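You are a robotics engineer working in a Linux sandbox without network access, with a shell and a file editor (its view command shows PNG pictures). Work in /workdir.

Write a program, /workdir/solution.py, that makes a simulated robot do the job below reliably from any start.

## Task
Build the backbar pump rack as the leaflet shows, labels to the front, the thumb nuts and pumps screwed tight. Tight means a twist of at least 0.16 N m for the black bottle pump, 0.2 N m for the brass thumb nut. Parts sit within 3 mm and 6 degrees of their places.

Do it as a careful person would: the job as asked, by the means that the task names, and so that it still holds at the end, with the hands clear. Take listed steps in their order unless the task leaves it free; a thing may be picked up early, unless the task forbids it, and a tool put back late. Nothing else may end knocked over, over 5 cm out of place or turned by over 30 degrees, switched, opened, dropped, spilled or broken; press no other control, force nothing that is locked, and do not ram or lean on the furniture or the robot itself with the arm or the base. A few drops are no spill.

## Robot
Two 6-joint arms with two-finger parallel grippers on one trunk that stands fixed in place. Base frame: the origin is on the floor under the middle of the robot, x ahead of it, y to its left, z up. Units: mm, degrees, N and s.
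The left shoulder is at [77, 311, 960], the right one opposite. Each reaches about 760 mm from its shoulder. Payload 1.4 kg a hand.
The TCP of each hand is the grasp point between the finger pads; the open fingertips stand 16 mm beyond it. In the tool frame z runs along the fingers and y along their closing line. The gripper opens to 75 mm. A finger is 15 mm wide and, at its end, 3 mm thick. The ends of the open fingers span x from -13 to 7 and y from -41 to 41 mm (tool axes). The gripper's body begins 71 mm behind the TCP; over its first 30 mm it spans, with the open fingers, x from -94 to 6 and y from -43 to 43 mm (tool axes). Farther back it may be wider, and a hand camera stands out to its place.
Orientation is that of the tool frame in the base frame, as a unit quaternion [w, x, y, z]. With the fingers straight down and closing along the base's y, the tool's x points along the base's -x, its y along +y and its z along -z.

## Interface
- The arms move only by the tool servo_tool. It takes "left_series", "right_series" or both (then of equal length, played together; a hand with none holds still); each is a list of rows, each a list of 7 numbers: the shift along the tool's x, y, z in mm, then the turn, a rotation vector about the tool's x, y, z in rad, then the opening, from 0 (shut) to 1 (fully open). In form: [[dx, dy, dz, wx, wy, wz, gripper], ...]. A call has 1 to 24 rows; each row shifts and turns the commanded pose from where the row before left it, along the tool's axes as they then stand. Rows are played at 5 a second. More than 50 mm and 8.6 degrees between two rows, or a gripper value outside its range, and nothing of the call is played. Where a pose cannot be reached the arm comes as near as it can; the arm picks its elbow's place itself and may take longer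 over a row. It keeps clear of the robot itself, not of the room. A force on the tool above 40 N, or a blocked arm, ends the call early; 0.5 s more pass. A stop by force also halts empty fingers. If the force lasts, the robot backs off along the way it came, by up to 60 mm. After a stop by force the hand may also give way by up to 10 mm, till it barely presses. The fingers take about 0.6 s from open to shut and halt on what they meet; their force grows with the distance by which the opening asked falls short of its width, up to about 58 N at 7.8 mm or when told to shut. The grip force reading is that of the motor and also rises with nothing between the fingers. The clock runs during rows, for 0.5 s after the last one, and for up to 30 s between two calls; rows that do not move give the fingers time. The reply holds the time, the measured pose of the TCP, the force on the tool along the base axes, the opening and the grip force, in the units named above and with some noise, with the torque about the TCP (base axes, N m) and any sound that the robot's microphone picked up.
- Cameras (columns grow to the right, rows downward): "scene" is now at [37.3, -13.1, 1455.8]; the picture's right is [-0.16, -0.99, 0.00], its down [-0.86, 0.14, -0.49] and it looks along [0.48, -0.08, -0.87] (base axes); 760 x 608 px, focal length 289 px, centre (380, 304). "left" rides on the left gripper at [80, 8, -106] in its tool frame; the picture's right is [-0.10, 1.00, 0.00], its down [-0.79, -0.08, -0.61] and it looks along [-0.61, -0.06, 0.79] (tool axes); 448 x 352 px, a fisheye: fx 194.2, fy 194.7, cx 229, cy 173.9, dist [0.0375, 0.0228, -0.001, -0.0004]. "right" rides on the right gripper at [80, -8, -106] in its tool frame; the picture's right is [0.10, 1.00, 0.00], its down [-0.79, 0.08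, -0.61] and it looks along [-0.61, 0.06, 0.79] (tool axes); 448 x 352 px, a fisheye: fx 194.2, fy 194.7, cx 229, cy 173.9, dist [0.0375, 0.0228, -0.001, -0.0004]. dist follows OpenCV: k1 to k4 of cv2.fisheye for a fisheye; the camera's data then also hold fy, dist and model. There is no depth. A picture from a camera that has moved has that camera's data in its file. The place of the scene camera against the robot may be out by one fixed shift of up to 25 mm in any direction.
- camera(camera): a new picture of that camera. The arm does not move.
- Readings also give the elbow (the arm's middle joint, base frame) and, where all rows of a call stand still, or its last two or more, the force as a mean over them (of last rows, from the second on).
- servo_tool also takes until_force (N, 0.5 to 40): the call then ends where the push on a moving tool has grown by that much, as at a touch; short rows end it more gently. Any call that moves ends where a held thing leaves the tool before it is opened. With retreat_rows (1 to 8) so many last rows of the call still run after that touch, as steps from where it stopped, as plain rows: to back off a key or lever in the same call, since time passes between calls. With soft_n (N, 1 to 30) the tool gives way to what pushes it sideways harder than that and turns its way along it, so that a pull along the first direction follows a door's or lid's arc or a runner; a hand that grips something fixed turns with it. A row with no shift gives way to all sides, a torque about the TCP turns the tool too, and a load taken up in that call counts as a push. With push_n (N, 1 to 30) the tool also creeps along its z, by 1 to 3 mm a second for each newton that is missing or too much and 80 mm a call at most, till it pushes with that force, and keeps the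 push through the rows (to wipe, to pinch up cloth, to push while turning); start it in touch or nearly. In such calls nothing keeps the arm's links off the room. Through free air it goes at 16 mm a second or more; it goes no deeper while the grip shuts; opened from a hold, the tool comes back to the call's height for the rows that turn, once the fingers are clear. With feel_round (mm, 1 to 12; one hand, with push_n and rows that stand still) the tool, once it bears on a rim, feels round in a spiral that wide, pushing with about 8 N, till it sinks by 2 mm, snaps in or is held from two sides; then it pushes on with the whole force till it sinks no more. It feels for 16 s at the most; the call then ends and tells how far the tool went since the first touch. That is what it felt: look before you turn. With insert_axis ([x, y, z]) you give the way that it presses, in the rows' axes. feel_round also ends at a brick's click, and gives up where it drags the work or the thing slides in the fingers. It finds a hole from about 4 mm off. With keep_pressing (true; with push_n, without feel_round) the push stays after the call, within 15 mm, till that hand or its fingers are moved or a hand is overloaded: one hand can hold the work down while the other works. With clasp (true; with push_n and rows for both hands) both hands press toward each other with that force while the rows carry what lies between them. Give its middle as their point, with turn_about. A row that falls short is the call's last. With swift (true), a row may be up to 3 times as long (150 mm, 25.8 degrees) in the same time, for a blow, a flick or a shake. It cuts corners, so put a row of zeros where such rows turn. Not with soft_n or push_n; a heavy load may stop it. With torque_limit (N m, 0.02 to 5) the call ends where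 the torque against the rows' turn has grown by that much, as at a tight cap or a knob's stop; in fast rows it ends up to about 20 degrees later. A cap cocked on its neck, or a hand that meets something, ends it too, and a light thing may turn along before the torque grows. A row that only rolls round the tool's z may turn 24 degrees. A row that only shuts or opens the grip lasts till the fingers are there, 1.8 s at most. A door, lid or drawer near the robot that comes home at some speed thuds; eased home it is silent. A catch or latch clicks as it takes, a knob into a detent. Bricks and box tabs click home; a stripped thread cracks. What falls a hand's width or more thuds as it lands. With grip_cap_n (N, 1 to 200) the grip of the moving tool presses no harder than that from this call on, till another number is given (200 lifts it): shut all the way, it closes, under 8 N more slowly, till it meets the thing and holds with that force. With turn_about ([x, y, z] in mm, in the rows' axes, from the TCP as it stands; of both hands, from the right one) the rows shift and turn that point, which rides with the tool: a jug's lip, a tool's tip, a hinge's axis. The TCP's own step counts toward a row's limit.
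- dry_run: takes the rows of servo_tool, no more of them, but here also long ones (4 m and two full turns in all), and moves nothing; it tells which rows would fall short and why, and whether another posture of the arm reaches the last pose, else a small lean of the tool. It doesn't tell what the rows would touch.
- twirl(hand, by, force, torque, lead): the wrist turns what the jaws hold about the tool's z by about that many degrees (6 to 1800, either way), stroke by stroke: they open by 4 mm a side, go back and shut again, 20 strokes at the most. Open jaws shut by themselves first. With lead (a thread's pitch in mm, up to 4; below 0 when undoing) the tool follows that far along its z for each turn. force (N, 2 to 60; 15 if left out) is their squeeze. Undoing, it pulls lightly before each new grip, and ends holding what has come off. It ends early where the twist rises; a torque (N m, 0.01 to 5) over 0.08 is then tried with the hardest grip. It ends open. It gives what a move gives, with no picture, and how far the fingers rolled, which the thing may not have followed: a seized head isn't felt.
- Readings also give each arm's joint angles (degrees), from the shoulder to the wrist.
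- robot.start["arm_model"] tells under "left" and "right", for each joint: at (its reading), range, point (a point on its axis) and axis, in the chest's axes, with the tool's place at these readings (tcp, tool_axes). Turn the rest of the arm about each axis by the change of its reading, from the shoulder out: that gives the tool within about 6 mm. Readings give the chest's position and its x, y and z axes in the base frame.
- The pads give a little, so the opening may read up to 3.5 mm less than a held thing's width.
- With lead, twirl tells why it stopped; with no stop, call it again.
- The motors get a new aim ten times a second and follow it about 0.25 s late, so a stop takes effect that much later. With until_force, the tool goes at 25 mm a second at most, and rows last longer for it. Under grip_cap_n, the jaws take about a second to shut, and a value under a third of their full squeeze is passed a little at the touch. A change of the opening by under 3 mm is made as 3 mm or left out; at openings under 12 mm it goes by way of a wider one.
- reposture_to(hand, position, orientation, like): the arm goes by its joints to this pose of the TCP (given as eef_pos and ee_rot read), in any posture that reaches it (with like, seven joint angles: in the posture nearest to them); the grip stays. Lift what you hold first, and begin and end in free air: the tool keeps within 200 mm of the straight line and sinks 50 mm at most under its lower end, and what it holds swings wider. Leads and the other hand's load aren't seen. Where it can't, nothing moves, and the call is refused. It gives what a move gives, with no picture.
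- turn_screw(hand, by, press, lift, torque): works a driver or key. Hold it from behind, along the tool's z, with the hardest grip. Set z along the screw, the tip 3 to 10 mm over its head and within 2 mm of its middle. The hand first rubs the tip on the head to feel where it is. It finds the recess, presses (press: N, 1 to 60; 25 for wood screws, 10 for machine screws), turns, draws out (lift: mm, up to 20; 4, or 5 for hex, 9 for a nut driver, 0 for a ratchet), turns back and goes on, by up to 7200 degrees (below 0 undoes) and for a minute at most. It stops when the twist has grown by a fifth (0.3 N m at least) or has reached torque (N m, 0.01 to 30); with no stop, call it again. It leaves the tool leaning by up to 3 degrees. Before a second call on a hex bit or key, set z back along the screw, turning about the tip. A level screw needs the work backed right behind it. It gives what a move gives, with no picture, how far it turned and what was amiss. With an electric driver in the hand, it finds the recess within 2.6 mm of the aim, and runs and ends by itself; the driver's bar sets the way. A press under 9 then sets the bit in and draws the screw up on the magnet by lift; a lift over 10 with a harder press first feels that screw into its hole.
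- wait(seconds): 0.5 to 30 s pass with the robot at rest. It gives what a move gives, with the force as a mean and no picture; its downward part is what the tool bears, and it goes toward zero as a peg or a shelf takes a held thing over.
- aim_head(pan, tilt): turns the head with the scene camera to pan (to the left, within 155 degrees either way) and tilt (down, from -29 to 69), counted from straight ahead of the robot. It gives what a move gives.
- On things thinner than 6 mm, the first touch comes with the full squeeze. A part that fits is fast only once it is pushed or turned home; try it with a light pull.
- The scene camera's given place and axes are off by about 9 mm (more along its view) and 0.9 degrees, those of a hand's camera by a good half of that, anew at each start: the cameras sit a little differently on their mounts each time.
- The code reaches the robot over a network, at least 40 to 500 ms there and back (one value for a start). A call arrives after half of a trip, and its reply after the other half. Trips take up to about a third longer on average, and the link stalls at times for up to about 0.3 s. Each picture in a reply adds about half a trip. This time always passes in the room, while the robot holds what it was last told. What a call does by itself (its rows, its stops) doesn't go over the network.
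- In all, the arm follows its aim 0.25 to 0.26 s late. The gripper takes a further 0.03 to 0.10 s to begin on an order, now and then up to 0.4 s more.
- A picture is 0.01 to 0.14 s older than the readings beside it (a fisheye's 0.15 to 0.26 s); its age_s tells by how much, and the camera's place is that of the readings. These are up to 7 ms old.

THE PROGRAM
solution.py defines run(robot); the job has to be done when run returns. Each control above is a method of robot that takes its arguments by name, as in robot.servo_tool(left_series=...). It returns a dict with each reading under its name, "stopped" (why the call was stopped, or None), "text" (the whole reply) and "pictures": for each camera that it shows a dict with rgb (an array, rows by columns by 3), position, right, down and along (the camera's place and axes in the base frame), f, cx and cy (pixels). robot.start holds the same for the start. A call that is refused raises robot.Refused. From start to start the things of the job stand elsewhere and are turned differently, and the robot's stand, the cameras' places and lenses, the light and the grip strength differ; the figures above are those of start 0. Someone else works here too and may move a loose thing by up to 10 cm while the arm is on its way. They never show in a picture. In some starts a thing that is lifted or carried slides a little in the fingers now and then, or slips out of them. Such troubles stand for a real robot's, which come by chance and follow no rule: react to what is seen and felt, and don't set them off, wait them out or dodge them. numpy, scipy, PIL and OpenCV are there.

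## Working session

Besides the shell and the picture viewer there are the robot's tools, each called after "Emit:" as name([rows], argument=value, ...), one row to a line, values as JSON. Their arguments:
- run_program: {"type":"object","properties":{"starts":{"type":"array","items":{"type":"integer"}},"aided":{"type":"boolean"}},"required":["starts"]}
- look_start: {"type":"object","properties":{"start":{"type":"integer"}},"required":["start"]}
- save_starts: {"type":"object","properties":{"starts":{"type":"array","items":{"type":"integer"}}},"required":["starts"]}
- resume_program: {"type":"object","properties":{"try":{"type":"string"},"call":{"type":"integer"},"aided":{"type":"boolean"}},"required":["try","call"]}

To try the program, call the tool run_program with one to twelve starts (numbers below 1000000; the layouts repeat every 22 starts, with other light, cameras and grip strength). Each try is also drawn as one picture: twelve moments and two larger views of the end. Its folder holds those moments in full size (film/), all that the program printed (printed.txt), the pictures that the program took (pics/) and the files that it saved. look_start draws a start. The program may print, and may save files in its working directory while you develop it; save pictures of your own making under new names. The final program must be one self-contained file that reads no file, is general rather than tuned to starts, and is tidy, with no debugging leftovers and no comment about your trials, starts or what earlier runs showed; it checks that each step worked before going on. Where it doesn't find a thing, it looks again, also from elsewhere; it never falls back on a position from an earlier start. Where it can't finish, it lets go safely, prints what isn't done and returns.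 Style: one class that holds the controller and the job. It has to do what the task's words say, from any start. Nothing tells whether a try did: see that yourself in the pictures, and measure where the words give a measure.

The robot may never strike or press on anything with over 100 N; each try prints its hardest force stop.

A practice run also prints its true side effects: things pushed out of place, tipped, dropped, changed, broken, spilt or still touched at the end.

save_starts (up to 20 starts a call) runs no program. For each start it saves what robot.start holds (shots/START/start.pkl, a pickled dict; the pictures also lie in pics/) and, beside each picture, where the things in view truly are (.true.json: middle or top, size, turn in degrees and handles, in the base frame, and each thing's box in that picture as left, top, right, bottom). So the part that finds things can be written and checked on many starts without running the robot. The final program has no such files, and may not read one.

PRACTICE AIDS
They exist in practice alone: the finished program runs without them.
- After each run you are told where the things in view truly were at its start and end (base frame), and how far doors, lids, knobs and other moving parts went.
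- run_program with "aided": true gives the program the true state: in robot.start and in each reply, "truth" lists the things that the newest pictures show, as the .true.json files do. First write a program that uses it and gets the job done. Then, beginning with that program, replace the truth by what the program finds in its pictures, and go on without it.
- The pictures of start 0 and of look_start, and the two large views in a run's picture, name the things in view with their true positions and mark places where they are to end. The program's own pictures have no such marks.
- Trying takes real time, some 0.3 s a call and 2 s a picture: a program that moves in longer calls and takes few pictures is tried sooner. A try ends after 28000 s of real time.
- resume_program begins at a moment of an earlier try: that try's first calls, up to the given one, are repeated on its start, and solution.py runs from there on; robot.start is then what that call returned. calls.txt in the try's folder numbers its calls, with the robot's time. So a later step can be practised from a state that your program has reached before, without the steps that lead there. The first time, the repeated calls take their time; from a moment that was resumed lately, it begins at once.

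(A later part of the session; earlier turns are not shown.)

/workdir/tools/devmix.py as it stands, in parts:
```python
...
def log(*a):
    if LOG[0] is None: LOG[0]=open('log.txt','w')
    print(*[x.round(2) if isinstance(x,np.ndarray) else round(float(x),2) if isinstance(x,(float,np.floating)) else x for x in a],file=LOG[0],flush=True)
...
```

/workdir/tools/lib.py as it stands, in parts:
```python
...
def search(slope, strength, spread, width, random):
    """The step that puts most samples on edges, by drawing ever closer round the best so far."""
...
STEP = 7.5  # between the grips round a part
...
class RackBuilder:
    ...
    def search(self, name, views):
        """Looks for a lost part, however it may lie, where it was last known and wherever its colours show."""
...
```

```bash
cd /workdir; for s in 11 21 6; do echo "=== $s"; awk '/=== STEP 6/,/=== STEP 7/' runs/041_start$s/log.txt | grep -E "sweep|stroke|match pump|turned|DONE" | tail -32 | cut -c1-170; done; grep -n "def find_turn" -A22 src/60_survey.py
```

```text
=== 11
252 568 turned [ 0.36  1.21 -1.03  0.59  1.68  1.43] [0.0, -0.08, 0.35] [-4.1, -5.3, 1.2] 30.4
252 568 stroke turned 96.19 False
254 570 match pump 3 1 [0.5] 56.26 [ 0.3  -0.44  0.01 -0.   -0.    0.64]
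257 577 stroke 9 0 [-1.76 -0.72 -2.11] -32.19 40.8 <563 -58 832 y-82 t2> <524 15 801 y-90 t0>
259 580 match pump 3 1 [0.53] 61.7 [  0.06  -0.25   0.     0.04  -0.   -10.46]
263 588 stroke 10 0 [-2.1   1.24  0.23] -42.64 41.8 <563 -58 832 y-82 t2> <524 15 801 y-90 t0>
264 591 turned [ 0.08 -1.55  0.28  0.91  0.85  4.76] [-0.13, -0.9, 0.2] [0.4, -0.9, -2.7] 36.4
264 591 stroke turned 28.08 False
266 594 match pump 3 1 [0.49] 57.43 [ 0.27 -0.12 -0.02  0.    0.   -0.43]
269 600 stroke 11 0 [-1.97  0.21 -1.7 ] -71.15 41.2 <563 -57 832 y-87 t2> <524 15 801 y-90 t0>
270 602 turned [ 0.52 -1.25  0.1   0.87  0.22  3.84] [-0.09, -0.72, 0.0] [1.1, -0.4, -1.1] 32.8
270 602 stroke turned 29.39 False
272 604 match pump 3 1 [0.53] 60.57 [ 0.41  0.02 -0.01  0.01  0.02 -5.34]
275 612 stroke 12 0 [-1.69  0.84 -1.83] -105.88 40.8 <563 -58 832 y-87 t2> <524 15 801 y-90 t0>
276 614 turned [ 0.44 -1.47  0.44  0.34  0.31  4.35] [-0.24, -1.04, 0.03] [5.8, 1.4, -4.5] 33.6
276 614 stroke turned 29.02 False
278 616 match pump 3 1 [0.57] 61.06 [ 0.36  0.37 -0.03 -0.    0.   -1.04]
282 626 stroke 13 0 [-1.35 -0.38 -1.27] -135.94 41.2 <563 -58 832 y-87 t2> <524 15 801 y-90 t0>
283 628 turned [ 0.33 -1.18 -0.05  0.76  0.08  4.05] [0.08, -0.92, 0.18] [2.2, -2.2, -5.2] 32.8
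283 628 stroke turned 29.22 False
285 630 match pump 3 1 [0.63] 63.58 [ 0.07  0.43 -0.   -0.02  0.01 -5.73]
287 635 stroke 14 0 [-2.28 -0.19 -1.  ] -170.88 41.2 <564 -57 832 y-87 t2> <524 15 801 y-90 t0>
288 637 turned [ 0.58 -1.29  0.03  0.16  0.33  3.9 ] [-0.09, -0.73, -0.01] [-1.8, -0.9, -0.6] 32.6
288 637 stroke turned 29.33 False
290 640 match pump 3 1 [0.56] 60.64 [-0.06  0.37  0.08  0.   -0.    0.13]
292 644 stroke 15 4 [ 0.03  0.48 -0.49] -200.08 38.0 <564 -58 832 y-85 t2> <524 15 801 y-90 t0>
295 648 stroke turned 23.26 True
297 650 match pump 3 1 [0.52] 57.83 [-0.4   0.44  0.11 -0.02 -0.01 -4.43]
300 656 stroke 16 8 [-0.36 -1.56 -2.36] -227.77 30.8 <561 -57 831 y-88 t0> <524 15 801 y-90 t0>
303 660 stroke turned 0 True
305 662 match pump 3 1 [0.56] 64.37 [ 0.11 -0.08 -0.08  0.04  0.02  7.79]
DONE 664 pump 3 ('fix', 2) -220 <561 -58 831 y-83 t0> <567 -57 809 y-89 t0>
=== 21
289 623 turned [ 0.81  0.86 -1.27  2.02  1.02 -2.69] [0.58, -0.39, 0.12] [-1.7, -2.7, -0.5] 37.2
289 623 stroke turned 99.29 False
291 625 match pump 3 1 [0.55] 57.75 [-0.42  0.12 -0.01  0.01  0.01  5.18]
293 629 stroke 10 0 [ 0.35 -0.4  -0.33] -30.23 30.9 <563 -163 831 y-38 t1> <524 -85 801 y-90 t0>
294 631 turned [ 0.17 -1.18  0.06  0.11  0.87  1.01] [-0.03, 0.01, 0.21] [6.4, -0.2, -0.4] 30.9
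294 631 stroke turned 29.49 False
296 633 match pump 3 1 [0.55] 63.9 [ 0.37 -0.4  -0.11  0.    0.    0.71]
298 638 stroke 11 0 [ 1.78 -0.68 -1.36] -59.01 37.5 <564 -160 832 y-63 t2> <524 -85 801 y-90 t0>
300 640 match pump 3 1 [0.57] 65.62 [ 0.16 -0.41 -0.03 -0.   -0.   -0.79]
302 645 stroke 12 0 [ 2.17  1.5  -0.25] -59.8 36.9 <564 -161 832 y-61 t2> <524 -85 801 y-90 t0>
303 647 turned [ 0.12 -1.57  0.27  0.7   0.43  2.31] [-0.19, -0.14, 0.24] [3.9, -0.3, -1.1] 31.5
303 647 stroke turned 28.95 False
305 649 match pump 3 1 [0.61] 70.28 [-0.27 -0.24 -0.06  0.   -0.   -0.4 ]
307 654 stroke 13 0 [ 1.13 -0.11  0.63] -89.15 39.9 <564 -159 832 y-72 t2> <524 -85 801 y-90 t0>
308 656 turned [ 0.15 -1.31  0.16  0.65 -0.07  2.26] [-0.07, -0.16, 0.22] [5.0, -0.5, -2.3] 31.5
308 656 stroke turned 29.37 False
310 658 match pump 3 1 [0.54] 54.1 [ 0.06 -0.07 -0.11  0.01 -0.   -2.54]
313 665 stroke 14 0 [-0.2  -0.91  0.61] -121.05 39.3 <564 -159 832 y-71 t2> <524 -85 801 y-90 t0>
314 667 turned [ 0.17 -1.56  0.18  0.94  0.19  2.68] [-0.04, -0.41, 0.29] [6.0, 0.2, -3.6] 31.5
314 667 stroke turned 28.92 False
316 669 match pump 3 1 [0.69] 71.05 [ 0.33  0.03 -0.13  0.03 -0.   -9.53]
318 673 stroke 15 0 [0.65 1.4  0.94] -159.51 39.6 <564 -159 832 y-72 t2> <524 -85 801 y-90 t0>
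319 675 turned [ 0.22 -1.27 -0.28  1.67 -0.1   2.35] [-0.29, -0.06, 0.3] [4.1, -1.5, 0.4] 31.2
319 675 stroke turned 29.37 False
321 677 match pump 3 1 [0.71] 71.29 [ 0.17  0.07 -0.2   0.01  0.02 -6.23]
324 684 stroke 16 4 [ 1.31 -1.4  -1.98] -195.11 30.9 <561 -160 831 y-69 t1> <524 -85 801 y-90 t0>
327 688 stroke turned 8.14 True
329 690 match pump 3 1 [0.72] 72.96 [ 0.18  0.24 -0.11 -0.02 -0.02  7.2 ]
331 694 stroke 17 5 [ 2.78 -3.37 -0.96] -196.05 31.2 <562 -160 831 y-79 t1> <524 -85 801 y-90 t0>
334 698 stroke turned 0 True
336 700 match pump 3 1 [0.7] 70.28 [ 0.46 -0.34 -0.13 -0.   -0.    0.87]
DONE 702 pump 3 ('fix', 2) -195 <561 -157 831 y-83 t0> <567 -157 809 y91 t0>
=== 6
300 578 match pump 3 1 [0.52] 61.71 [ 0.26 -0.33 -0.02 -0.01  0.02 -6.22]
302 582 stroke 16 0 [ 0.59 -0.29 -2.63] -65.5 40.3 <563 -7 832 y-86 t2> <524 65 801 y-90 t0>
303 584 turned [ 0.67 -1.22  0.07  0.57  0.45  4.11] [-0.04, -0.91, 0.14] [0.5, -2.2, -3.4] 32.3
303 584 stroke turned 29.04 False
305 586 match pump 3 1 [0.55] 61.18 [ 0.62 -0.05  0.14 -0.    0.   -0.96]
307 590 stroke 17 0 [ 0.4   0.41 -0.18] -95.5 40.6 <563 -8 832 y-86 t2> <524 65 801 y-90 t0>
308 592 turned [ 0.83 -1.26  0.4  -0.09  0.11  3.83] [-0.12, -0.71, -0.09] [1.5, -1.9, -2.3] 31.0
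308 592 stroke turned 29.6 False
310 594 match pump 3 1 [0.54] 61.97 [ 0.61  0.23 -0.03  0.03 -0.01  7.19]
312 598 stroke 18 0 [ 0.5  -0.69 -0.21] -117.91 40.3 <563 -7 832 y-86 t2> <524 65 801 y-90 t0>
313 600 turned [ 1.02 -0.84 -0.09 -0.76  0.99  3.06] [-0.03, -0.37, 0.35] [-0.8, -6.3, 1.6] 29.4
313 600 stroke turned 29.28 False
315 602 match pump 3 1 [0.54] 58.24 [0.4  0.51 0.02 0.04 0.   8.46]
317 606 stroke 19 0 [-0.06 -0.07 -1.36] -138.73 40.9 <564 -7 832 y-86 t2> <524 65 801 y-90 t0>
318 608 turned [ 0.81 -1.19  0.14  0.43  0.17  4.01] [-0.24, -0.65, -0.13] [3.3, -0.1, -2.4] 32.0
318 608 stroke turned 29.51 False
320 611 match pump 3 1 [0.63] 63.7 [ 0.23  0.22  0.11 -0.02 -0.   -4.81]
322 615 stroke 20 1 [-0.3  -0.22 -1.5 ] -173.05 39.9 <564 -8 832 y-86 t2> <524 65 801 y-90 t0>
323 616 turned [ 0.98 -0.65 -0.45 -1.19  0.72  2.14] [-0.04, -0.47, -0.18] [-3.4, -4.4, 2.6] 29.4
323 616 stroke turned 29.76 False
325 619 match pump 3 1 [0.61] 65.77 [-0.05  0.56 -0.03  0.04  0.03 10.14]
327 622 stroke 21 3 [-1.04 -0.36 -1.72] -192.66 39.3 <564 -8 832 y-85 t2> <524 65 801 y-90 t0>
328 624 turned [ 0.5  -1.3   0.46 -0.62  0.46  2.33] [-0.13, -0.15, 0.31] [4.6, 1.0, -1.8] 31.4
328 624 stroke turned 29.5 False
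330 626 match pump 3 1 [0.56] 60.69 [-0.15  0.53  0.09  0.03  0.08 13.01]
332 630 stroke 22 5 [ 2.78 -1.95 -1.44] -209.15 33.7 <564 -10 832 y-81 t3> <524 65 801 y-90 t0>
335 632 stroke turned 10.18 True
337 635 match pump 3 1 [0.56] 60.34 [ 0.25 -0.03  0.24  0.03  0.06  8.59]
340 640 stroke 23 6 [ 2.08 -1.26  0.05] -210.74 31.4 <564 -10 832 y-80 t2> <524 65 801 y-90 t0>
343 643 stroke turned 1.21 True
345 645 match pump 3 1 [0.58] 64.26 [ 0.12  0.15 -0.05  0.02  0.06  7.8 ]
DONE 647 pump 3 ('fix', 2) -204 <562 -8 831 y-84 t0> <568 -7 809 y91 t0>
41:    def find_turn(self, part, views, turns):
42-        """Tries turns of a part about its axis, for its label or its nozzle, and keeps the best."""
43-        trials = [Part(part.name, part.shape, pose) for pose in part.pose @ turn(2, turns)]
44-        spread, others = [1, 1, 0.5, 0, 0, 7.5], self.blockers(part.name)
45-        fits = [fit([([trial], trial.pose, spread)], [trial], views, others, 2) for trial in trials]
46-        score = [count[0] * share[0] for share, count in fits]
47-        part.pose = trials[np.argmax(score)].pose
48-
49-    def find_print(self, part, views):
50-        """Of the poses that share a part's outline, takes that in which its print shows, or else the one right way up."""
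51-        def worth(pose):
52-            return print_shown(Part(part.name, part.shape, pose), views, self.blockers(part.name)) + 0.02 * pose[2, 2]
53-
54-        part.pose = max(part.pose @ HANDLING[kind_of(part.name)].twins, key=worth)
55-
56-    def scene_view(self):
57-        view = View(self.robot.camera(camera="scene")["pictures"]["scene"])
58-        view.pose = self.base["left"] @ view.pose
59-        return view
60-
61-    def set_support(self, name, carried, views):
62-        """Puts the stand or the holder under the row of three that it carries."""
63-        row = np.array([self.parts[n].pose[:2, 3] for n in carried])
```

```bash
cd /workdir; cat > tools/n8.py <<'E'
import glob,re,sys
for f in sorted(glob.glob('/workdir/runs/04[01]_start*/log.txt')):
    txt=open(f).read()
    for blk in re.split(r'(?==== STEP)',txt):
        m=re.search(r'DONE \d+ (pump \d)',blk)
        if not m: continue
        rows=[];base=-135 if int(re.search(r'start(\d+)',f)[1])%22==18 else -90
        for l in blk.split('\n'):
            s=re.search(r'stroke (\d+) (\d+) \[.*?\] (\S+) (\S+) <\S+ \S+ \d+ y(-?\d+)',l)
            if s: rows.append('%s:f%s g%.0f e%+.0f'%(s[1],s[2],float(s[4]),(float(s[3])-(int(s[5])-base)+180)%360-180))
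            s=re.search(r'stroke turned (\S+) (\w)',l)
            if s: rows[-1]+=' %.0f%s'%(float(s[1]),s[2])
            s=re.search(r'match pump \d 1 \[(\S+)\] \S+ \[.* (\S+)\s*\]$',l)
            if s and rows: rows[-1]+=' m%+.0f'%float(s[2])
        worst=max(abs(float(re.search(r' e(\S+)',r)[1])) for r in rows)
        if worst>float(sys.argv[1]): print(f.split('/')[3],blk[:10],re.findall(r'sweep (.*)',blk)[-1],'\n    ',' | '.join(rows[:int(sys.argv[2])]))
        else: print(f.split('/')[3],blk[:10],'ok',worst)
E
python3 tools/n8.py 17 13 | cut -c1-420
```

```text
040_start42 === STEP 6 ok 2.0
040_start42 === STEP 7 left [19.   17.98  4.35 16.  ] 45.0 45.0 
     0:f9 g30 e-2 68F | 1:f0 g30 e-2 135F | 2:f9 g31 e-3 68F m+3 | 3:f0 g30 e-17 135F | 4:f0 g30 e-13 135F | 5:f6 g31 e-12 90F m+1 | 6:f0 g30 e-17 135F | 7:f14 g31 e-18 30F | 8:f0 g31 e-17 135F m+0 | 9:f10 g30 e-17 60F m+1 | 10:f0 g30 e-18 57T m+2 | 11:f3 g30 e-10 1T m+8
040_start42 === STEP 8 ok 3.0
040_start43 === STEP 6 ok 9.0
040_start43 === STEP 7 right [18.   16.39  3.35  9.  ] 90.0 45.0 
     0:f0 g31 e+0 127F | 1:f5 g31 e-2 90F | 2:f0 g31 e-2 127F m+2 | 3:f12 g31 e-1 37F | 4:f0 g31 e-1 128F | 5:f8 g31 e-1 67F m-1 | 6:f0 g31 e-2 128F | 7:f12 g31 e-3 37F | 8:f0 g31 e-3 128F m+1 | 9:f8 g31 e-2 67F m+0 | 10:f0 g31 e-3 96T m+10 | 11:f7 g31 e+9 3T m+20 | 12:f5 g37 e+30 m+1
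040_start43 === STEP 8 ok 4.0
040_start44 === STEP 6 ok 4.0
040_start44 === STEP 7 ok 3.0
040_start44 === STEP 8 ok 4.0
040_start46 === STEP 6 right [18.   36.    5.18  8.  ] 90.0 55.0 
     0:f0 g31 e-1 127F | 1:f3 g31 e-2 105F | 2:f0 g31 e-2 127F m+2 | 3:f0 g30 e-1 128F | 4:f3 g30 e-1 105F | 5:f0 g31 e-37 128F m-0 | 6:f0 g41 e-39 m-12 | 7:f0 g41 e-53 126F m+0 | 8:f5 g31 e-53 90F m-0 | 9:f0 g31 e-34 120F m-4 | 10:f0 g42 e-40 m+3 | 11:f0 g42 e-37 17T m-2 | 12:f0 g31 e-36 0T m+1
040_start46 === STEP 7 ok 6.0
040_start46 === STEP 8 ok 6.0
040_start48 === STEP 6 ok 3.0
040_start48 === STEP 7 ok 10.0
040_start48 === STEP 8 ok 11.0
040_start50 === STEP 6 right [17.   31.28  5.09  8.  ] 90.0 60.0 
     0:f0 g31 e+0 120F | 1:f1 g31 e+1 112F | 2:f0 g36 e-58 m+6 | 3:f0 g31 e-34 120F | 4:f0 g42 e-35 m-3 | 5:f0 g42 e-38 119F m-2 | 6:f0 g30 e-38 120F | 7:f0 g31 e-39 120F | 8:f0 g42 e-39 m+0 | 9:f0 g42 e-37 119F m-4 | 10:f1 g30 e-42 112F m+0 | 11:f0 g31 e-34 120F m-3 | 12:f0 g42 e-38 m-1
040_start50 === STEP 7 ok 4.0
040_start50 === STEP 8 ok 4.0
040_start52 === STEP 6 ok 3.0
040_start52 === STEP 7 ok 4.0
040_start52 === STEP 8 ok 4.0
040_start53 === STEP 6 right [19.   46.82  7.09 11.  ] 82.5 60.0 
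     0:f0 g30 e+1 135F | 1:f2 g31 e+1 120F | 2:f0 g30 e+1 135F m+5 | 3:f0 g30 e+6 135F | 4:f6 g31 e+6 90F | 5:f0 g30 e+5 135F m+1 | 6:f0 g30 e+6 135F m-5 | 7:f7 g30 e+1 83F m-0 | 8:f0 g31 e-40 97F m+3 | 9:f11 g30 e-38 18T m-1 | 10:f0 g42 e-35 m-4 | 11:f0 g41 e-39 1T m-1
040_start53 === STEP 7 ok 2.0
040_start53 === STEP 8 ok 3.0
040_start55 === STEP 6 ok 2.0
040_start55 === STEP 7 ok 3.0
040_start55 === STEP 8 left [14.   45.11  3.92 13.  ] 15.0 70.0 
     0:f4 g31 e-0 68F | 1:f0 g30 e-1 98F | 2:f0 g31 e-1 98F m+1 | 3:f8 g31 e+1 38F | 4:f0 g31 e+0 98F | 5:f9 g31 e+1 30F m+1 | 6:f0 g30 e+1 98F | 7:f0 g31 e+0 98F | 8:f8 g31 e+1 38F m-0 | 9:f0 g41 e-68 m-2 | 10:f0 g41 e-68 98F m+2 | 11:f9 g31 e-61 30F m+1 | 12:f0 g40 e-62 m+15
040_start58 === STEP 6 right [18.   36.49  6.09  8.  ] 90.0 60.0 
     0:f0 g30 e+1 128F | 1:f2 g31 e+0 113F | 2:f0 g30 e-1 127F m+2 | 3:f0 g31 e+1 128F | 4:f3 g30 e-3 105F | 5:f0 g31 e-46 128F m-0 | 6:f0 g42 e-48 m+3 | 7:f0 g42 e-45 126F m+0 | 8:f3 g30 e-46 105F m+1 | 9:f0 g31 e-39 112F m+2 | 10:f0 g42 e-38 m+2 | 11:f0 g42 e-36 7T m-10 | 12:f0 g42 e-44 0T m+5
040_start58 === STEP 7 ok 4.0
040_start58 === STEP 8 ok 5.0
040_start60 === STEP 6 right [17.   34.02  6.92  8.  ] 90.0 70.0 
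     0:f0 g31 e+1 120F | 1:f0 g31 e-1 120F | 2:f0 g31 e-2 120F m+2 | 3:f0 g30 e+1 120F | 4:f0 g31 e+0 120F | 5:f0 g31 e-40 120F m+0 | 6:f0 g41 e-41 m-3 | 7:f0 g31 e-44 120F m+1 | 8:f0 g31 e-45 120F m-0 | 9:f0 g31 e-44 105F m+4 | 10:f0 g41 e-42 m+2 | 11:f0 g41 e-40 28F m-1 | 12:f0 g40 e-63 29F m-2
040_start60 === STEP 7 left [16.   16.42  2.27 15.  ] 7.5 50.0 
     0:f3 g31 e-0 90F | 1:f0 g31 e-1 112F | 2:f3 g30 e-1 90F m-1 | 3:f0 g31 e-16 113F | 4:f9 g30 e-16 45F | 5:f0 g30 e-15 113F m-1 | 6:f3 g31 e-17 90F | 7:f0 g31 e-18 113F | 8:f10 g31 e-17 38F m+0 | 9:f0 g30 e-15 113F m-0 | 10:f2 g31 e-16 98F m-1 | 11:f0 g31 e-18 26T m+10 | 12:f0 g31 e-2 1T m+7
040_start60 === STEP 8 ok 3.0
040_start62 === STEP 6 ok 3.0
040_start62 === STEP 7 ok 4.0
040_start62 === STEP 8 ok 8.0
041_start10 === STEP 6 ok 5.0
041_start10 === STEP 7 ok 11.0
041_start10 === STEP 8 ok 4.0
041_start11 === STEP 6 right [18.   40.87  7.92  9.  ] 90.0 70.0 
     0:f0 g31 e+1 128F | 1:f0 g31 e-0 128F | 2:f0 g31 e-1 128F m+2 | 3:f0 g30 e+1 128F | 4:f3 g31 e-0 105F | 5:f0 g31 e-0 128F m+1 | 6:f0 g31 e+1 127F m-1 | 7:f3 g31 e-2 105F m-0 | 8:f0 g30 e-39 96F m+1 | 9:f0 g41 e-40 m-10 | 10:f0 g42 e-51 28F m-0 | 11:f0 g41 e-74 29F m-5 | 12:f0 g41 e-109 29F m-1
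041_start11 === STEP 7 ok 4.0
041_start11 === STEP 8 ok 11.0
041_start13 === STEP 6 ok 2.0
041_start13 === STEP 8 ok 2.0
041_start14 === STEP 6 ok 5.0
041_start14 === STEP 8 ok 4.0
041_start2 === STEP 6 ok 4.0
041_start2 === STEP 7 ok 4.0
041_start2 === STEP 8 ok 3.0
041_start20 === STEP 6 ok 3.0
041_start20 === STEP 7 ok 2.0
041_start20 === STEP 8 ok 4.0
041_start21 === STEP 6 right [19.   51.08  7.09 11.  ] 82.5 60.0 
     0:f0 g30 e-0 135F | 1:f2 g31 e-3 120F | 2:f0 g30 e-3 135F m+1 | 3:f0 g31 e-2 135F | 4:f6 g31 e-3 90F | 5:f0 g30 e-5 135F m+1 | 6:f0 g31 e-4 135F m+3 | 7:f6 g31 e-2 90F m-1 | 8:f0 g40 e-82 m-1 | 9:f0 g40 e-82 99F m+5 | 10:f0 g31 e-82 29F m+1 | 11:f0 g38 e-86 m-1 | 12:f0 g37 e-89 29F m-0
041_start21 === STEP 7 ok 3.0
041_start21 === STEP 8 ok 5.0
041_start3 === STEP 6 ok 4.0
041_start4 === STEP 6 ok 4.0
041_start4 === STEP 7 ok 2.0
041_start4 === STEP 8 left [16.   33.25  5.01 15.  ] 22.5 65.0 
     0:f5 g31 e+1 75F | 1:f0 g31 e+1 113F | 2:f0 g31 e-2 113F m+5 | 3:f0 g30 e-18 113F | 4:f0 g41 e-22 m+24 | 5:f9 g30 e+2 45F m+1 | 6:f0 g31 e+2 113F | 7:f0 g31 e+2 113F | 8:f0 g30 e-18 113F m+0 | 9:f0 g41 e-20 m+21 | 10:f9 g30 e+1 45F | 11:f0 g31 e+1 113F m-1 | 12:f0 g31 e-2 113F m-2
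041_start6 === STEP 6 right [17.   41.07  6.92  8.  ] 90.0 70.0 
     0:f0 g30 e-1 120F | 1:f0 g31 e-2 120F | 2:f0 g31 e-43 120F m+1 | 3:f0 g41 e-43 m-5 | 4:f0 g40 e-49 0T m-2 | 5:f0 g31 e-42 45F m-0 | 6:f0 g31 e-43 120F | 7:f6 g31 e-45 75F | 8:f0 g30 e-45 120F m+0 | 9:f0 g41 e-46 m+4 | 10:f0 g41 e-42 114T m-4 | 11:f0 g31 e-40 44F m+2 | 12:f5 g31 e-38 83F m-2
041_start6 === STEP 7 ok 6.0
041_start6 === STEP 8 ok 3.0
041_start8 === STEP 6 ok 3.0
041_start8 === STEP 7 ok 5.0
041_start8 === STEP 8 ok 5.0
041_start9 === STEP 6 ok 6.0
041_start9 === STEP 7 ok 8.0
041_start9 === STEP 8 ok 3.0
```

```bash
cd /workdir; awk '/=== STEP 6/,/=== STEP 7/' runs/041_start11/log.txt | grep -vE "settle" | sed -n '/stroke 6 /,/stroke 10 /p' | cut -c1-200; cat tools/k2.py; ls runs/041_start11 runs/041_start11/pics | head -30; sed -n 1,80p tools/dev.py 2>/dev/null | cut -c1-220; cat build.sh
```

```text
241 541 stroke 6 0 [-1.91  0.2  -1.93] 296.68 30.6 <564 -52 833 y-154 t0> <524 15 801 y-90 t0>
242 545 turned [ 0.34  1.46 -1.83  1.86  0.57  0.75] [0.07, -0.05, 0.05] [-3.3, -6.7, -1.0] 30.4
242 545 stroke turned 127.45 False
244 548 match rack 1 [0.62 0.5  0.49 0.58 0.48 0.65] 269.87 [-0.06  0.58  0.4   0.07  0.02  0.01]
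244 548 match green bottle 1 [0.57] 35.07 [ 0.38  0.1   0.02 -0.03  0.04 -0.07]
244 548 match pump 3 1 [0.58] 61.72 [-0.11  0.64 -0.01 -0.    0.   -0.51]
246 553 stroke 7 3 [-0.96 -0.38 -2.91] 168.72 30.8 <574 -58 832 y81 t0> <524 15 801 y-90 t0>
247 557 turned [ 0.31  0.9  -0.86  0.5   0.04  0.29] [0.01, -0.04, 0.11] [-5.2, -7.7, -0.7] 30.8
247 557 stroke turned 105.33 False
249 560 match rack 1 [0.66 0.49 0.42 0.4  0.48 0.46] 270.56 [ 0.2  -1.85 -0.63  0.08  0.06  0.18]
249 560 match rack 1 [0.65 0.49 0.42 0.41 0.47 0.44] 267.13 [ 0.07 -1.98 -0.56  0.09  0.16  0.31]
249 560 match green bottle 1 [0.44] 25.98 [ 0.41 -0.06 -0.01  0.03  0.05 -0.02]
249 560 match pump 3 1 [0.49] 57.64 [-0.24 -0.22  0.3  -0.   -0.   -0.03]
251 564 stroke 8 0 [-1.53 -0.52 -1.37] 63.36 30.4 <569 -64 832 y12 t1> <524 15 801 y-90 t0>
252 568 turned [ 0.36  1.21 -1.03  0.59  1.68  1.43] [0.0, -0.08, 0.35] [-4.1, -5.3, 1.2] 30.4
252 568 stroke turned 96.19 False
254 570 match rack 1 [0.56 0.52 0.45 0.45 0.51 0.51] 253.89 [-0.57  0.98 -0.08 -0.15  0.01 -0.46]
254 570 match rack 1 [0.56 0.53 0.5  0.48 0.51 0.49] 258.1 [-0.65  1.05 -0.05 -0.21  0.1  -0.6 ]
254 570 match green bottle 1 [0.54] 37.07 [ 0.4   0.21  0.08 -0.05  0.07 -0.2 ]
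254 570 match pump 3 1 [0.5] 56.26 [ 0.3  -0.44  0.01 -0.   -0.    0.64]
257 577 stroke 9 0 [-1.76 -0.72 -2.11] -32.19 40.8 <563 -58 832 y-82 t2> <524 15 801 y-90 t0>
259 580 match rack 1 [0.62 0.51 0.49 0.58 0.41 0.53] 266.42 [-0.01 -0.27 -0.28  0.01  0.01  0.06]
259 580 match rack 1 [0.63 0.51 0.49 0.59 0.41 0.53] 267.66 [-0.01 -0.29 -0.29  0.01  0.01  0.08]
259 580 match green bottle 1 [0.58] 34.41 [ 0.07  0.04  0.05 -0.02  0.02  0.08]
259 580 match pump 3 1 [0.53] 61.7 [  0.06  -0.25   0.     0.04  -0.   -10.46]
263 588 stroke 10 0 [-2.1   1.24  0.23] -42.64 41.8 <563 -58 832 y-82 t2> <524 15 801 y-90 t0>
# k2.py start:call,call.. -> raw pictures (upright) by call number
import os
from load import *
from show import *
ims=[];labs=[]
for a in sys.argv[1:]:
    s,calls=a.split(':');L=load(s if '_' in s else f'038_start{s}')
    for c in map(int,calls.split(',')):
        v=min(L['views'],key=lambda v:abs(v.call-c));ims.append(gamma(v.rgb[::-1,::-1].copy(),.7));labs.append(f'{s} {v.call}')
        print(s,v.call,[(t['name'],t['centre'],t['tilt']) for t in (v.truth or []) if len(sys.argv)<6 and any(k in t['name'] for k in os.environ.get('K','nut').split(','))])
sheet(ims,3,labels=labs)
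runs/041_start11:
calls.txt
film
film.png
log.pkl
log.txt
pics
printed.txt
solution.py

runs/041_start11/pics:
000_left.json
000_left.png
000_right.json
000_right.png
000_scene.json
000_scene.png
006_scene.json
006_scene.png
008_left.json
008_left.png
011_left.json
011_left.png
013_left.json
013_left.png
016_left.json
016_left.png
018_left.json
018_left.png
021_left.json
import time,pickle
np.set_printoptions(precision=2,suppress=True,linewidth=170)
class J:
    def __init__(s,robot):
        s.r=robot;s.last=robot.start;s.log=[]
        s.cmd={h:s.meas(h) for h in SIDE};s.g={h:1. for h in SIDE}
    def meas(s,h):
        return pose(Ro.from_quat(s.last[h+'_ee_rot'],scalar_first=True).as_matrix(),s.last[h+'_eef_pos'])
    def go(s,h,T,g=None,step=40,rest=1,turn=8,**kw):
        if g is not None: s.g[h]=g
        A=s.cmd[h];w=Ro.from_matrix(A[:3,:3].T@T[:3,:3]).as_rotvec();d=T[:3,3]-A[:3,3]
        n=int(max(1,np.ceil(np.linalg.norm(d)/step),np.ceil(np.degrees(np.linalg.norm(w))/turn)))
        rows=[];R=A[:3,:3]
        for i in range(n):
            rows.append([*map(float,R.T@d/n),*map(float,w/n),s.g[h]]);R=R@Ro.from_rotvec(w/n).as_matrix()
        rows+=[[0]*6+[s.g[h]]]*rest
        for i in range(0,len(rows),24):
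            s.last=s.r.servo_tool(**{h+'_series':rows[i:i+24]},**kw)
        s.cmd[h]=T
        s.log.append(dict(kind='move',h=h,cmd=T,**{k:v for k,v in s.last.items() if k!='pictures'}))
        if s.last['stopped']: print('STOP',s.last['stopped'])
    def pic(s,c):
        r=s.r.camera(camera=c)
        s.log.append(dict(kind='pic',h=c,pic=dict(r['pictures'][c]),truth=r.get('truth'),read={k:v for k,v in s.last.items() if k not in('pictures','truth')},cmd=dict(s.cmd)))
        return r
    def save(s): pickle.dump(s.log,open('log.pkl','wb'))
    def path(s,h,Ts,g=None,rest=0,**kw):
        if g is not None: s.g[h]=g
        rows=[];A=s.cmd[h]
        for T in Ts:
            rows.append([*map(float,A[:3,:3].T@(T[:3,3]-A[:3,3])),*map(float,Ro.from_matrix(A[:3,:3].T@T[:3,:3]).as_rotvec()),s.g[h]]);A=T
        rows+=[[0]*6+[s.g[h]]]*rest
        s.last=s.r.servo_tool(**{h+'_series':rows},**kw);s.cmd[h]=A
        s.log.append(dict(kind='move',h=h,cmd=A,tag=getattr(s,'tag',''),**{k:v for k,v in s.last.items() if k not in('pictures','truth')}))
#!/bin/bash
# build.sh            -> final solution.py ;  build.sh exp.py -> dev version with job(d)
cd /workdir
if [ $# -eq 0 ]; then python3 tools/strip.py; else cat src/*.py tools/devmix.py "$@" > solution.py; fi
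cat src/*.py > tools/lib.py
python3 -m py_compile solution.py
```

```bash
cd /workdir; cat src/40_fitting.py; grep -n "pump" -B1 -A8 src/30_shapes.py | sed -n 1,60p; grep -n "def gripper_shape" -A28 src/30_shapes.py
```

```text
# ------------------------------------------------------------------ fitting shapes to pictures

BLOOM = 0.58  # pixels by which a bright face eats into a black one


def ramp(value, start, end):
    return np.clip((value - start) / (end - start), 0, 1)


def likeness(rgb, colour):
    """How well pixels go with a colour, from 0 to 1."""
    red, green, blue = np.moveaxis(np.log(rgb.astype(np.float32) + 6), -1, 0)
    warm, cool = red - green, blue - green
    if colour == "purple":
        return ramp(cool, -0.05, 0.25) * ramp(warm, 0.08, 0.22)
    if colour == "green":
        return ramp(warm, 0.0, -0.25) * ramp(cool, -0.1, -0.25)
    if colour == "orange":
        lit = ramp(np.exp(red) - np.exp(blue), 105, 135) * ramp(np.exp(red) - np.exp(green), 40, 58)
        return np.maximum(lit, ramp(warm - cool, 0.72, 1.0) * ramp(warm, 0.27, 0.35))
    if colour == "tan":
        return ramp(warm - cool, 0.4, 0.68)
    if colour == "brass":
        return np.maximum(ramp(cool + 1.5 * warm, -0.1, -0.3) * ramp(warm, -0.15, -0.05), 0.5 * ramp(green, 5.4, 5.5))
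    if colour == "wood":
        return ramp(warm - cool, 0.25, 0.45)
    grey = ramp(np.hypot(warm, cool), 0.3, 0.17)
    if colour == "black":
        return ramp(green, 4.9, 4.4) * np.maximum(grey, ramp(green, 4.1, 3.6))
    return grey * (ramp(green, 4.3, 4.9) if colour == "white" else ramp(green, 3.7, 4.2))


def hidden(points, eye, planes, own=False):
    """Whether solids lie between points and the eye; own solids don't hide what lies in them."""
    if not len(planes) or not len(points):
        return np.zeros(len(points), bool)
    flat = planes.reshape(-1, 4).astype(np.float32)
    outside = points.astype(np.float32) @ flat[:, :3].T - flat[:, 3]
    rate = unit(eye - points).astype(np.float32) @ flat[:, :3].T
    meet = (-outside / np.where(np.abs(rate) < 1e-6, 1e-6, rate)).reshape(len(points), *planes.shape[:2])
    entering = (rate <= -1e-6).reshape(meet.shape)
    enter, leave = np.where(entering, meet, -1e6).max(2), np.where(entering, 1e6, meet).min(2)
    distance = np.linalg.norm(eye - points, axis=1, keepdims=True)
    return np.any((enter < leave) & ((enter if own else leave) > 0.8) & (enter < distance) & (leave < distance), 1)


def contour(part, view, blockers):
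    """The part's edges that the view should show: points, pixels, outward pixel normals, pixels per mm."""
    samples, eye = part.shape.samples, view.pose[:3, 3]
    direction, face, other = (samples[:, i:i + 3] @ part.pose[:3, :3].T for i in (3, 6, 9))
    axis, radius = apply(part.pose, samples[:, :3]), samples[:, 12]
    out = unit(np.cross(direction, eye - axis))
    out *= np.where(np.sum(out * (face * (radius[:, None] >= 0) + other), 1, keepdims=True) < 0, -1, 1)
    facing = [np.sum(f * unit(eye - axis - radius[:, None] * f), 1) for f in (face, other)]
    shows = np.select([radius > 0, radius < 0], [facing[0] * facing[1] <= 0, facing[0] > 0.25], np.maximum(*facing) > 0.05)
    slope = np.clip(radius / np.linalg.norm(np.cross(direction, eye - axis), axis=1), 0, 0.9)[:, None]
    toward = unit(eye - axis - direction * np.sum(direction * (eye - axis), 1, keepdims=True))
    points = axis + radius[:, None] * (out * np.sqrt(1 - slope ** 2) + toward * slope)
    pixels = view.project(points)
    index = np.flatnonzero(shows & view.inside(pixels))
    index = index[~hidden(points[index], eye, part.planes(-0.3), own=True)]
    others = [b.planes(-0.3) for b in blockers if b is not part] + [view.blind]
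    index = index[~hidden(points[index], eye, np.concatenate(others))]
    points, pixels = points[index], pixels[index]
    motion = np.stack([view.project(points + 0.05 * e) - pixels for e in np.eye(3)], -1) / 0.05
    along = np.einsum("nij,nj->ni", motion, direction[index])
    normal = unit(along[:, ::-1] * [1, -1])
    gain = np.einsum("ni,nij->nj", normal, motion)
    sign = np.where(np.sum(gain * out[index], 1, keepdims=True) < 0, -1, 1)
    return index, points, pixels, normal * sign, gain * sign


def edge_strength(view, pixels, normal, reach, colour):
    """How much of an edge there is at half-pixel steps across each sample."""
    steps = np.arange(-2 * reach - 4, 2 * reach + 5)[None, :, None] / 2
    across = (pixels[:, None] + steps * normal[:, None]).astype(np.float32)
    along = (normal[:, None, ::-1] * [1, -1]).astype(np.float32)
    rgb = view.rgb.astype(np.float32)
    profile = sum(cv2.remap(rgb, across + k * along, None, cv2.INTER_CUBIC, borderMode=cv2.BORDER_REPLICATE)
                  for k in (-1.1, 0, 1.1)).clip(0) / 3
    slope = 2 * np.sqrt(np.mean(ndimage.gaussian_filter1d(profile, 1.1, axis=1, order=1) ** 2, 2))[:, 4:-4]
    peak = np.ones(slope.shape, bool)
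    peak[:, [0, -1]] = False
    peak[:, 1:-1] = (slope[:, 1:-1] >= slope[:, :-2]) & (slope[:, 1:-1] > slope[:, 2:])
    before, after = np.roll(slope, 1, 1), np.roll(slope, -1, 1)
    place = steps[:, 4:-4, 0] + 0.25 * (before - after) / np.minimum(before + after - 2 * slope, -1e-6)
    light = profile.mean(2) + 1
    place += BLOOM * (light[:, 7:-1] - light[:, 1:-7]) / (light[:, 7:-1] + light[:, 1:-7])
    gate = likeness(profile, "tan" if colour == "orange" else colour) if colour else np.ones(light.shape)
    gate = (0.15 + 0.85 * np.maximum(gate[:, 1:-7], gate[:, 2:-6])) * view.inside(across[:, 4:-4])
    return np.where(peak, place, 0), peak * gate * slope ** 2 / (slope ** 2 + 7 ** 2) * (slope > 2.5)


def fit(loose, parts, views, blockers=(), rounds=3):
    """Moves what is loose till the parts' edges lie on those in the views.

    loose lists groups as (parts or views, the frame they move in, spread of that twist).
    Gives for each part the share and the number of its samples that were found.
    """
    spread = np.concatenate([group[2] for group in loose]) + 1e-4
    state, random = np.zeros(len(spread)), np.random.default_rng(0)
    for stage in range(rounds):
        sights = [(part, view, *contour(part, view, list(parts) + list(blockers))) for part in parts for view in views]
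        sights = [s for s in sights if len(s[2])]
        if not sights:
            return np.zeros((2, len(parts)))
        slope = np.concatenate([np.hstack([
            (any(part is m for m in members) - any(view is m for m in members))
            * np.c_[gain @ frame[:3, :3], np.radians(np.cross(points - frame[:3, 3], gain)) @ frame[:3, :3]]
            for members, frame, _ in loose]) for part, view, _, points, _, _, gain in sights])
        width = np.percentile(np.linalg.norm(slope * spread, axis=1), 80) if stage == 0 else 0
        reach = int(np.clip(2.5 * width + 3, 3 if stage > 1 else 5, 40))
        place, strength = map(np.concatenate, zip(*[
            edge_strength(view, pixels, normal, reach, part.shape.colour) for part, view, _, _, pixels, normal, _ in sights]))
        step = search(slope, strength, spread, width, random) if width > 0.8 else np.zeros(len(spread))
        for blur in (1.2, 1.0, 0.8, 0.6, 0.5, 0.5):
            miss = place - (slope @ step)[:, None]
            belief = strength * np.exp(-0.5 * (miss / blur) ** 2)
            best = belief.argmax(1)[:, None]
            weight, miss = (np.take_along_axis(a, best, 1)[:, 0] for a in (belief, miss))
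            normal = slope.T @ (weight[:, None] * slope) + np.diag(spread ** -2)
            step += np.linalg.solve(normal, slope.T @ (weight * miss) - (state + step) / spread ** 2)
        state += step
        for (members, frame, _), twist in zip(loose, step.reshape(-1, 6)):
            for member in members:
                member.pose = frame @ from_twist(twist) @ inverse(frame) @ member.pose
    owner = np.concatenate([np.full(len(s[2]), [p is s[0] for p in parts].index(True)) for s in sights])
    found = np.bincount(owner, (strength * (np.abs(place - (slope @ step)[:, None]) < 0.9)).max(1), len(parts))
    return found / np.maximum(np.bincount(owner, minlength=len(parts)), 1), found


def search(slope, strength, spread, width, random):
    """The step that puts most samples on edges, by drawing ever closer round the best so far."""
    rows = random.permutation(len(slope))[:400]
    slope, strength, middle = slope[rows], strength[rows], strength.shape[1] // 2
    steps, scale = random.normal(size=(1500, len(spread))) * spread, 1.0
    while True:
        blur = max(0.7, 0.3 * width * scale)
        table = strength.copy()
        for k in range(1, int(5 * blur)):
            near = strength[:, k:], strength[:, :-k]
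            for into, source in zip((table[:, :-k], table[:, k:]), near):
                np.maximum(into, source * np.exp(-0.125 * (k / blur) ** 2), out=into)
        table[:, [0, -1]] = table.mean(1, keepdims=True)
        column = np.clip(np.rint(2 * steps @ slope.T).astype(int) + middle, 0, 2 * middle)
        score = table[np.arange(len(rows)), column].sum(1) - np.sum((steps / spread) ** 2, 1) * len(rows) / 400
        best = steps[np.argsort(-score)[:25]]
        if width * scale < 0.5:
            return best[0]
        scale *= 0.55
        steps = np.r_[best, np.repeat(best, 24, 0) + random.normal(size=(600, len(spread))) * spread * scale * 0.5]


@functools.cache
def template(shape):
    """Points within a shape, and points in a band round it, by which to know it from above."""
    if shape is SHAPES["rack"]:
        along, across = np.linspace(-128, 128, 14), np.linspace(-68, 68, 7)
        return grid(across, along, 8), np.r_[grid(across, (-146, 146), 8), grid((-88, 110), along, 8)]
    if shape is SHAPES["leaflet"]:
        tip, heights = turn(1, LEAFLET_LEAN), (30, 90, 150, 280)
        return (apply(tip, grid(0, np.linspace(-198, 198, 9), heights)),
                apply(tip, np.r_[grid(0, (-224, 224), heights), grid(0, np.linspace(-198, 198, 6), 325)]))
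    random = np.random.default_rng(0)
    bounds = shape.bounds[shape.bounds[:, 1, 2] > 1]
    low, high = bounds[:, 0].min(0), bounds[:, 1].max(0)
    flat = high[2] < 30
    points = random.uniform(low - [10, 10, 0], high + [10, 10, 0], (6000, 3))
    points[:, 2] = min(high[2], 12) - 1 if flat else np.clip(np.round(points[:, 2] / 15) * 15, 15, high[2] - 4)
    outside = (points @ shape.solids[..., :3].transpose(0, 2, 1) - shape.solids[:, None, :, 3]).max(2).min(0)
    within = np.all((points[:, :2] > low[:2]) & (points[:, :2] < high[:2]), 1)
    return points[within if flat else outside < 0][:80], points[~within & (outside > 3)][:80]


def guesses(views, shape, height, known, middle, reach, yaws, count=4, cell=4):
    """The likeliest upright poses of a shape at a height, by its colour in what the known parts leave of the views."""
    inner, outer = (points + height * Z for points in template(shape))
    margin = int(np.linalg.norm(np.r_[inner, outer][:, :2], axis=1).max() / cell) + 2
    size = (2 * np.asarray(reach) / cell).astype(int) + 1
    xs, ys = (middle[i] - reach[i] + cell * np.arange(-margin, size[i] + margin) for i in (0, 1))
    masks = [(likeness(view.rgb, shape.colour), view.open_sight(known)) for view in views]

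    @functools.cache
    def level(z):
        cells = np.stack(np.broadcast_arrays(xs[:, None], ys, z), -1).astype(np.float32)
        total, weights = 0.01, 0.1
        for view, (like, clear) in zip(views, masks):
            pixels = view.project(cells).astype(np.float32)
            weight = cv2.remap(clear, pixels, None, cv2.INTER_NEAREST) * 1e5 / np.sum((cells - view.pose[:3, 3]) ** 2, -1)
            total, weights = total + weight * cv2.remap(like, pixels, None, cv2.INTER_LINEAR), weights + weight
        return (total / weights).astype(np.float32)

    def mean_at(points):
        cells = np.rint(points[:, :2] / cell).astype(int) + margin
        return sum(level(round(z))[i:i + size[0], j:j + size[1]] for (i, j), z in zip(cells, points[:, 2])) / len(points)

    score = np.array([mean_at(apply(turn(2, yaw), inner)) - mean_at(apply(turn(2, yaw), outer)) for yaw in yaws])
    found, apart = [], int(24 / cell)
    for _ in range(count):
        k, i, j = np.unravel_index(score.argmax(), score.shape)
        found.append((score[k, i, j], flat_pose(xs[i + margin], ys[j + margin], height, yaws[k])))
        score[:, max(i - apart, 0):i + apart + 1, max(j - apart, 0):j + apart + 1] = -1
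    return found


154-
155:def pump_shape():
156-    shape = Shape("black").rod(0, 0, (0, 17.8), 16).rod(0, 0, (19.5, 24.2), 9, rims=(1,))
157-    shape.rod(0, 0, (24.2, 33.4), 4.5, rims=()).rod(0, 0, (33.4, 42), 11.3)
158-    shape.trim = Shape("white").rod(0, 0, (-TUBE, -24), 2.3, rims=()).rod(0, 0, (-10, 0), 6.1, rims=())
159-    return shape.box((-27.7, -11), about(0, 7.6), (35.3, 41.6), radius=1).prism(0, 0, (-TUBE, 0), 2)
160-
161-
162-def pan_shape():
163-    shape = Shape("black").outline(about(0, 48.6), about(0, 199), (0, 15.6), radius=1, corner=3)
--
194-
195:SHAPES = {"rack": rack_shape(), "keeper": keeper_shape(), "pump": pump_shape(), "pan": pan_shape(),
196-          "grate": grate_shape(), "stand": stand_shape(), "leaflet": leaflet_shape(),
197-          "nut": nut_shape(),
198-          "holder": Shape("wood").box(about(0, 32), about(0, 224), (0, 16)),
199-          "deck": Shape().block((-95, 153), about(0, 886), (825, 862)),
200-          "rest": rest_shape(),
201-          **{f"{colour} bottle": bottle_shape(colour) for colour in COLOURS},
202-          **{f"{colour} tag": tag_shape(colour) for colour in COLOURS}}
203-TABLE = Part("table", Shape().block((-260, 380), about(0, 900), (-40, TABLE_SKIN)), np.eye(4))
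207:def gripper_shape(opening, margin=0.0):
208-    """Fingers, body, wrist and camera in the tool's frame; all but the fingers are grown by margin."""
209-    shape = Shape("black")
210-    sections = ((16, -4, 7, 2.5), (-12, -26, 7.5, 7), (-68, -78, 8, 29))  # z, least and most x, thickness
211-    for side in (-1, 1):
212-        for pair in (sections[:2], sections[1:]):
213-            shape.solid([(x, side * (opening / 2 + y), z) for z, *xs, thick in pair for x in xs for y in (0, thick)])
214-    grown = np.array([-margin, margin])
215-    shape.block((-90, -55), (-46, 46), (-66, -56))
216-    shape.block(*(np.array([(-94, 6), (-46, 46), (-100, -65)]) + grown))
217-    shape.block(*(np.array([(-75, -13), (-31, 31), (-220, -100)]) + grown))
218-    if margin:
219-        shape.block(*(np.array([(-13, 78), (-14, 14), (-130, -116)]) + grown))
220-        cube = list(itertools.product(*(np.array([(-12, 12), (-20, 20), (-12, 12)]) + grown)))
221-        shape.solid(apply(shift(87, 0, -116) @ turn(1, -37.6), cube))
222-    return shape
223-
224-
225-def finger_outline():
226-    """The silhouette of the open fingers and the wrist, as the hand's own camera sees it."""
227-    shape = Shape("black")
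228-    outer = np.array([(7.15, 39.6, 14), (7.35, 44.2, -12.75), (8, 58.8, -49.7)])
229-    inner = np.array([(-4.85, 37.1, 13), (-16.5, 37.3, 0.95), (-51.6, 39.35, -40)])
230-    for side in (-1, 1):
231-        for corners, facing in ((outer, side), (inner, -side)):
232-            for start, end in zip(corners, corners[1:]):
233-                shape.line(start * [1, side, 1], end * [1, side, 1], X, facing * Y)
234-        shape.line((7.15, side * 37.5, 13.8), (7.15, side * 38.5, 13.8), X, Z)
235-        shape.line(*[(-43.1, 0, z) for z in (-95, -125)[::side]], 0 * Z, 0 * Z, 28.2)
```

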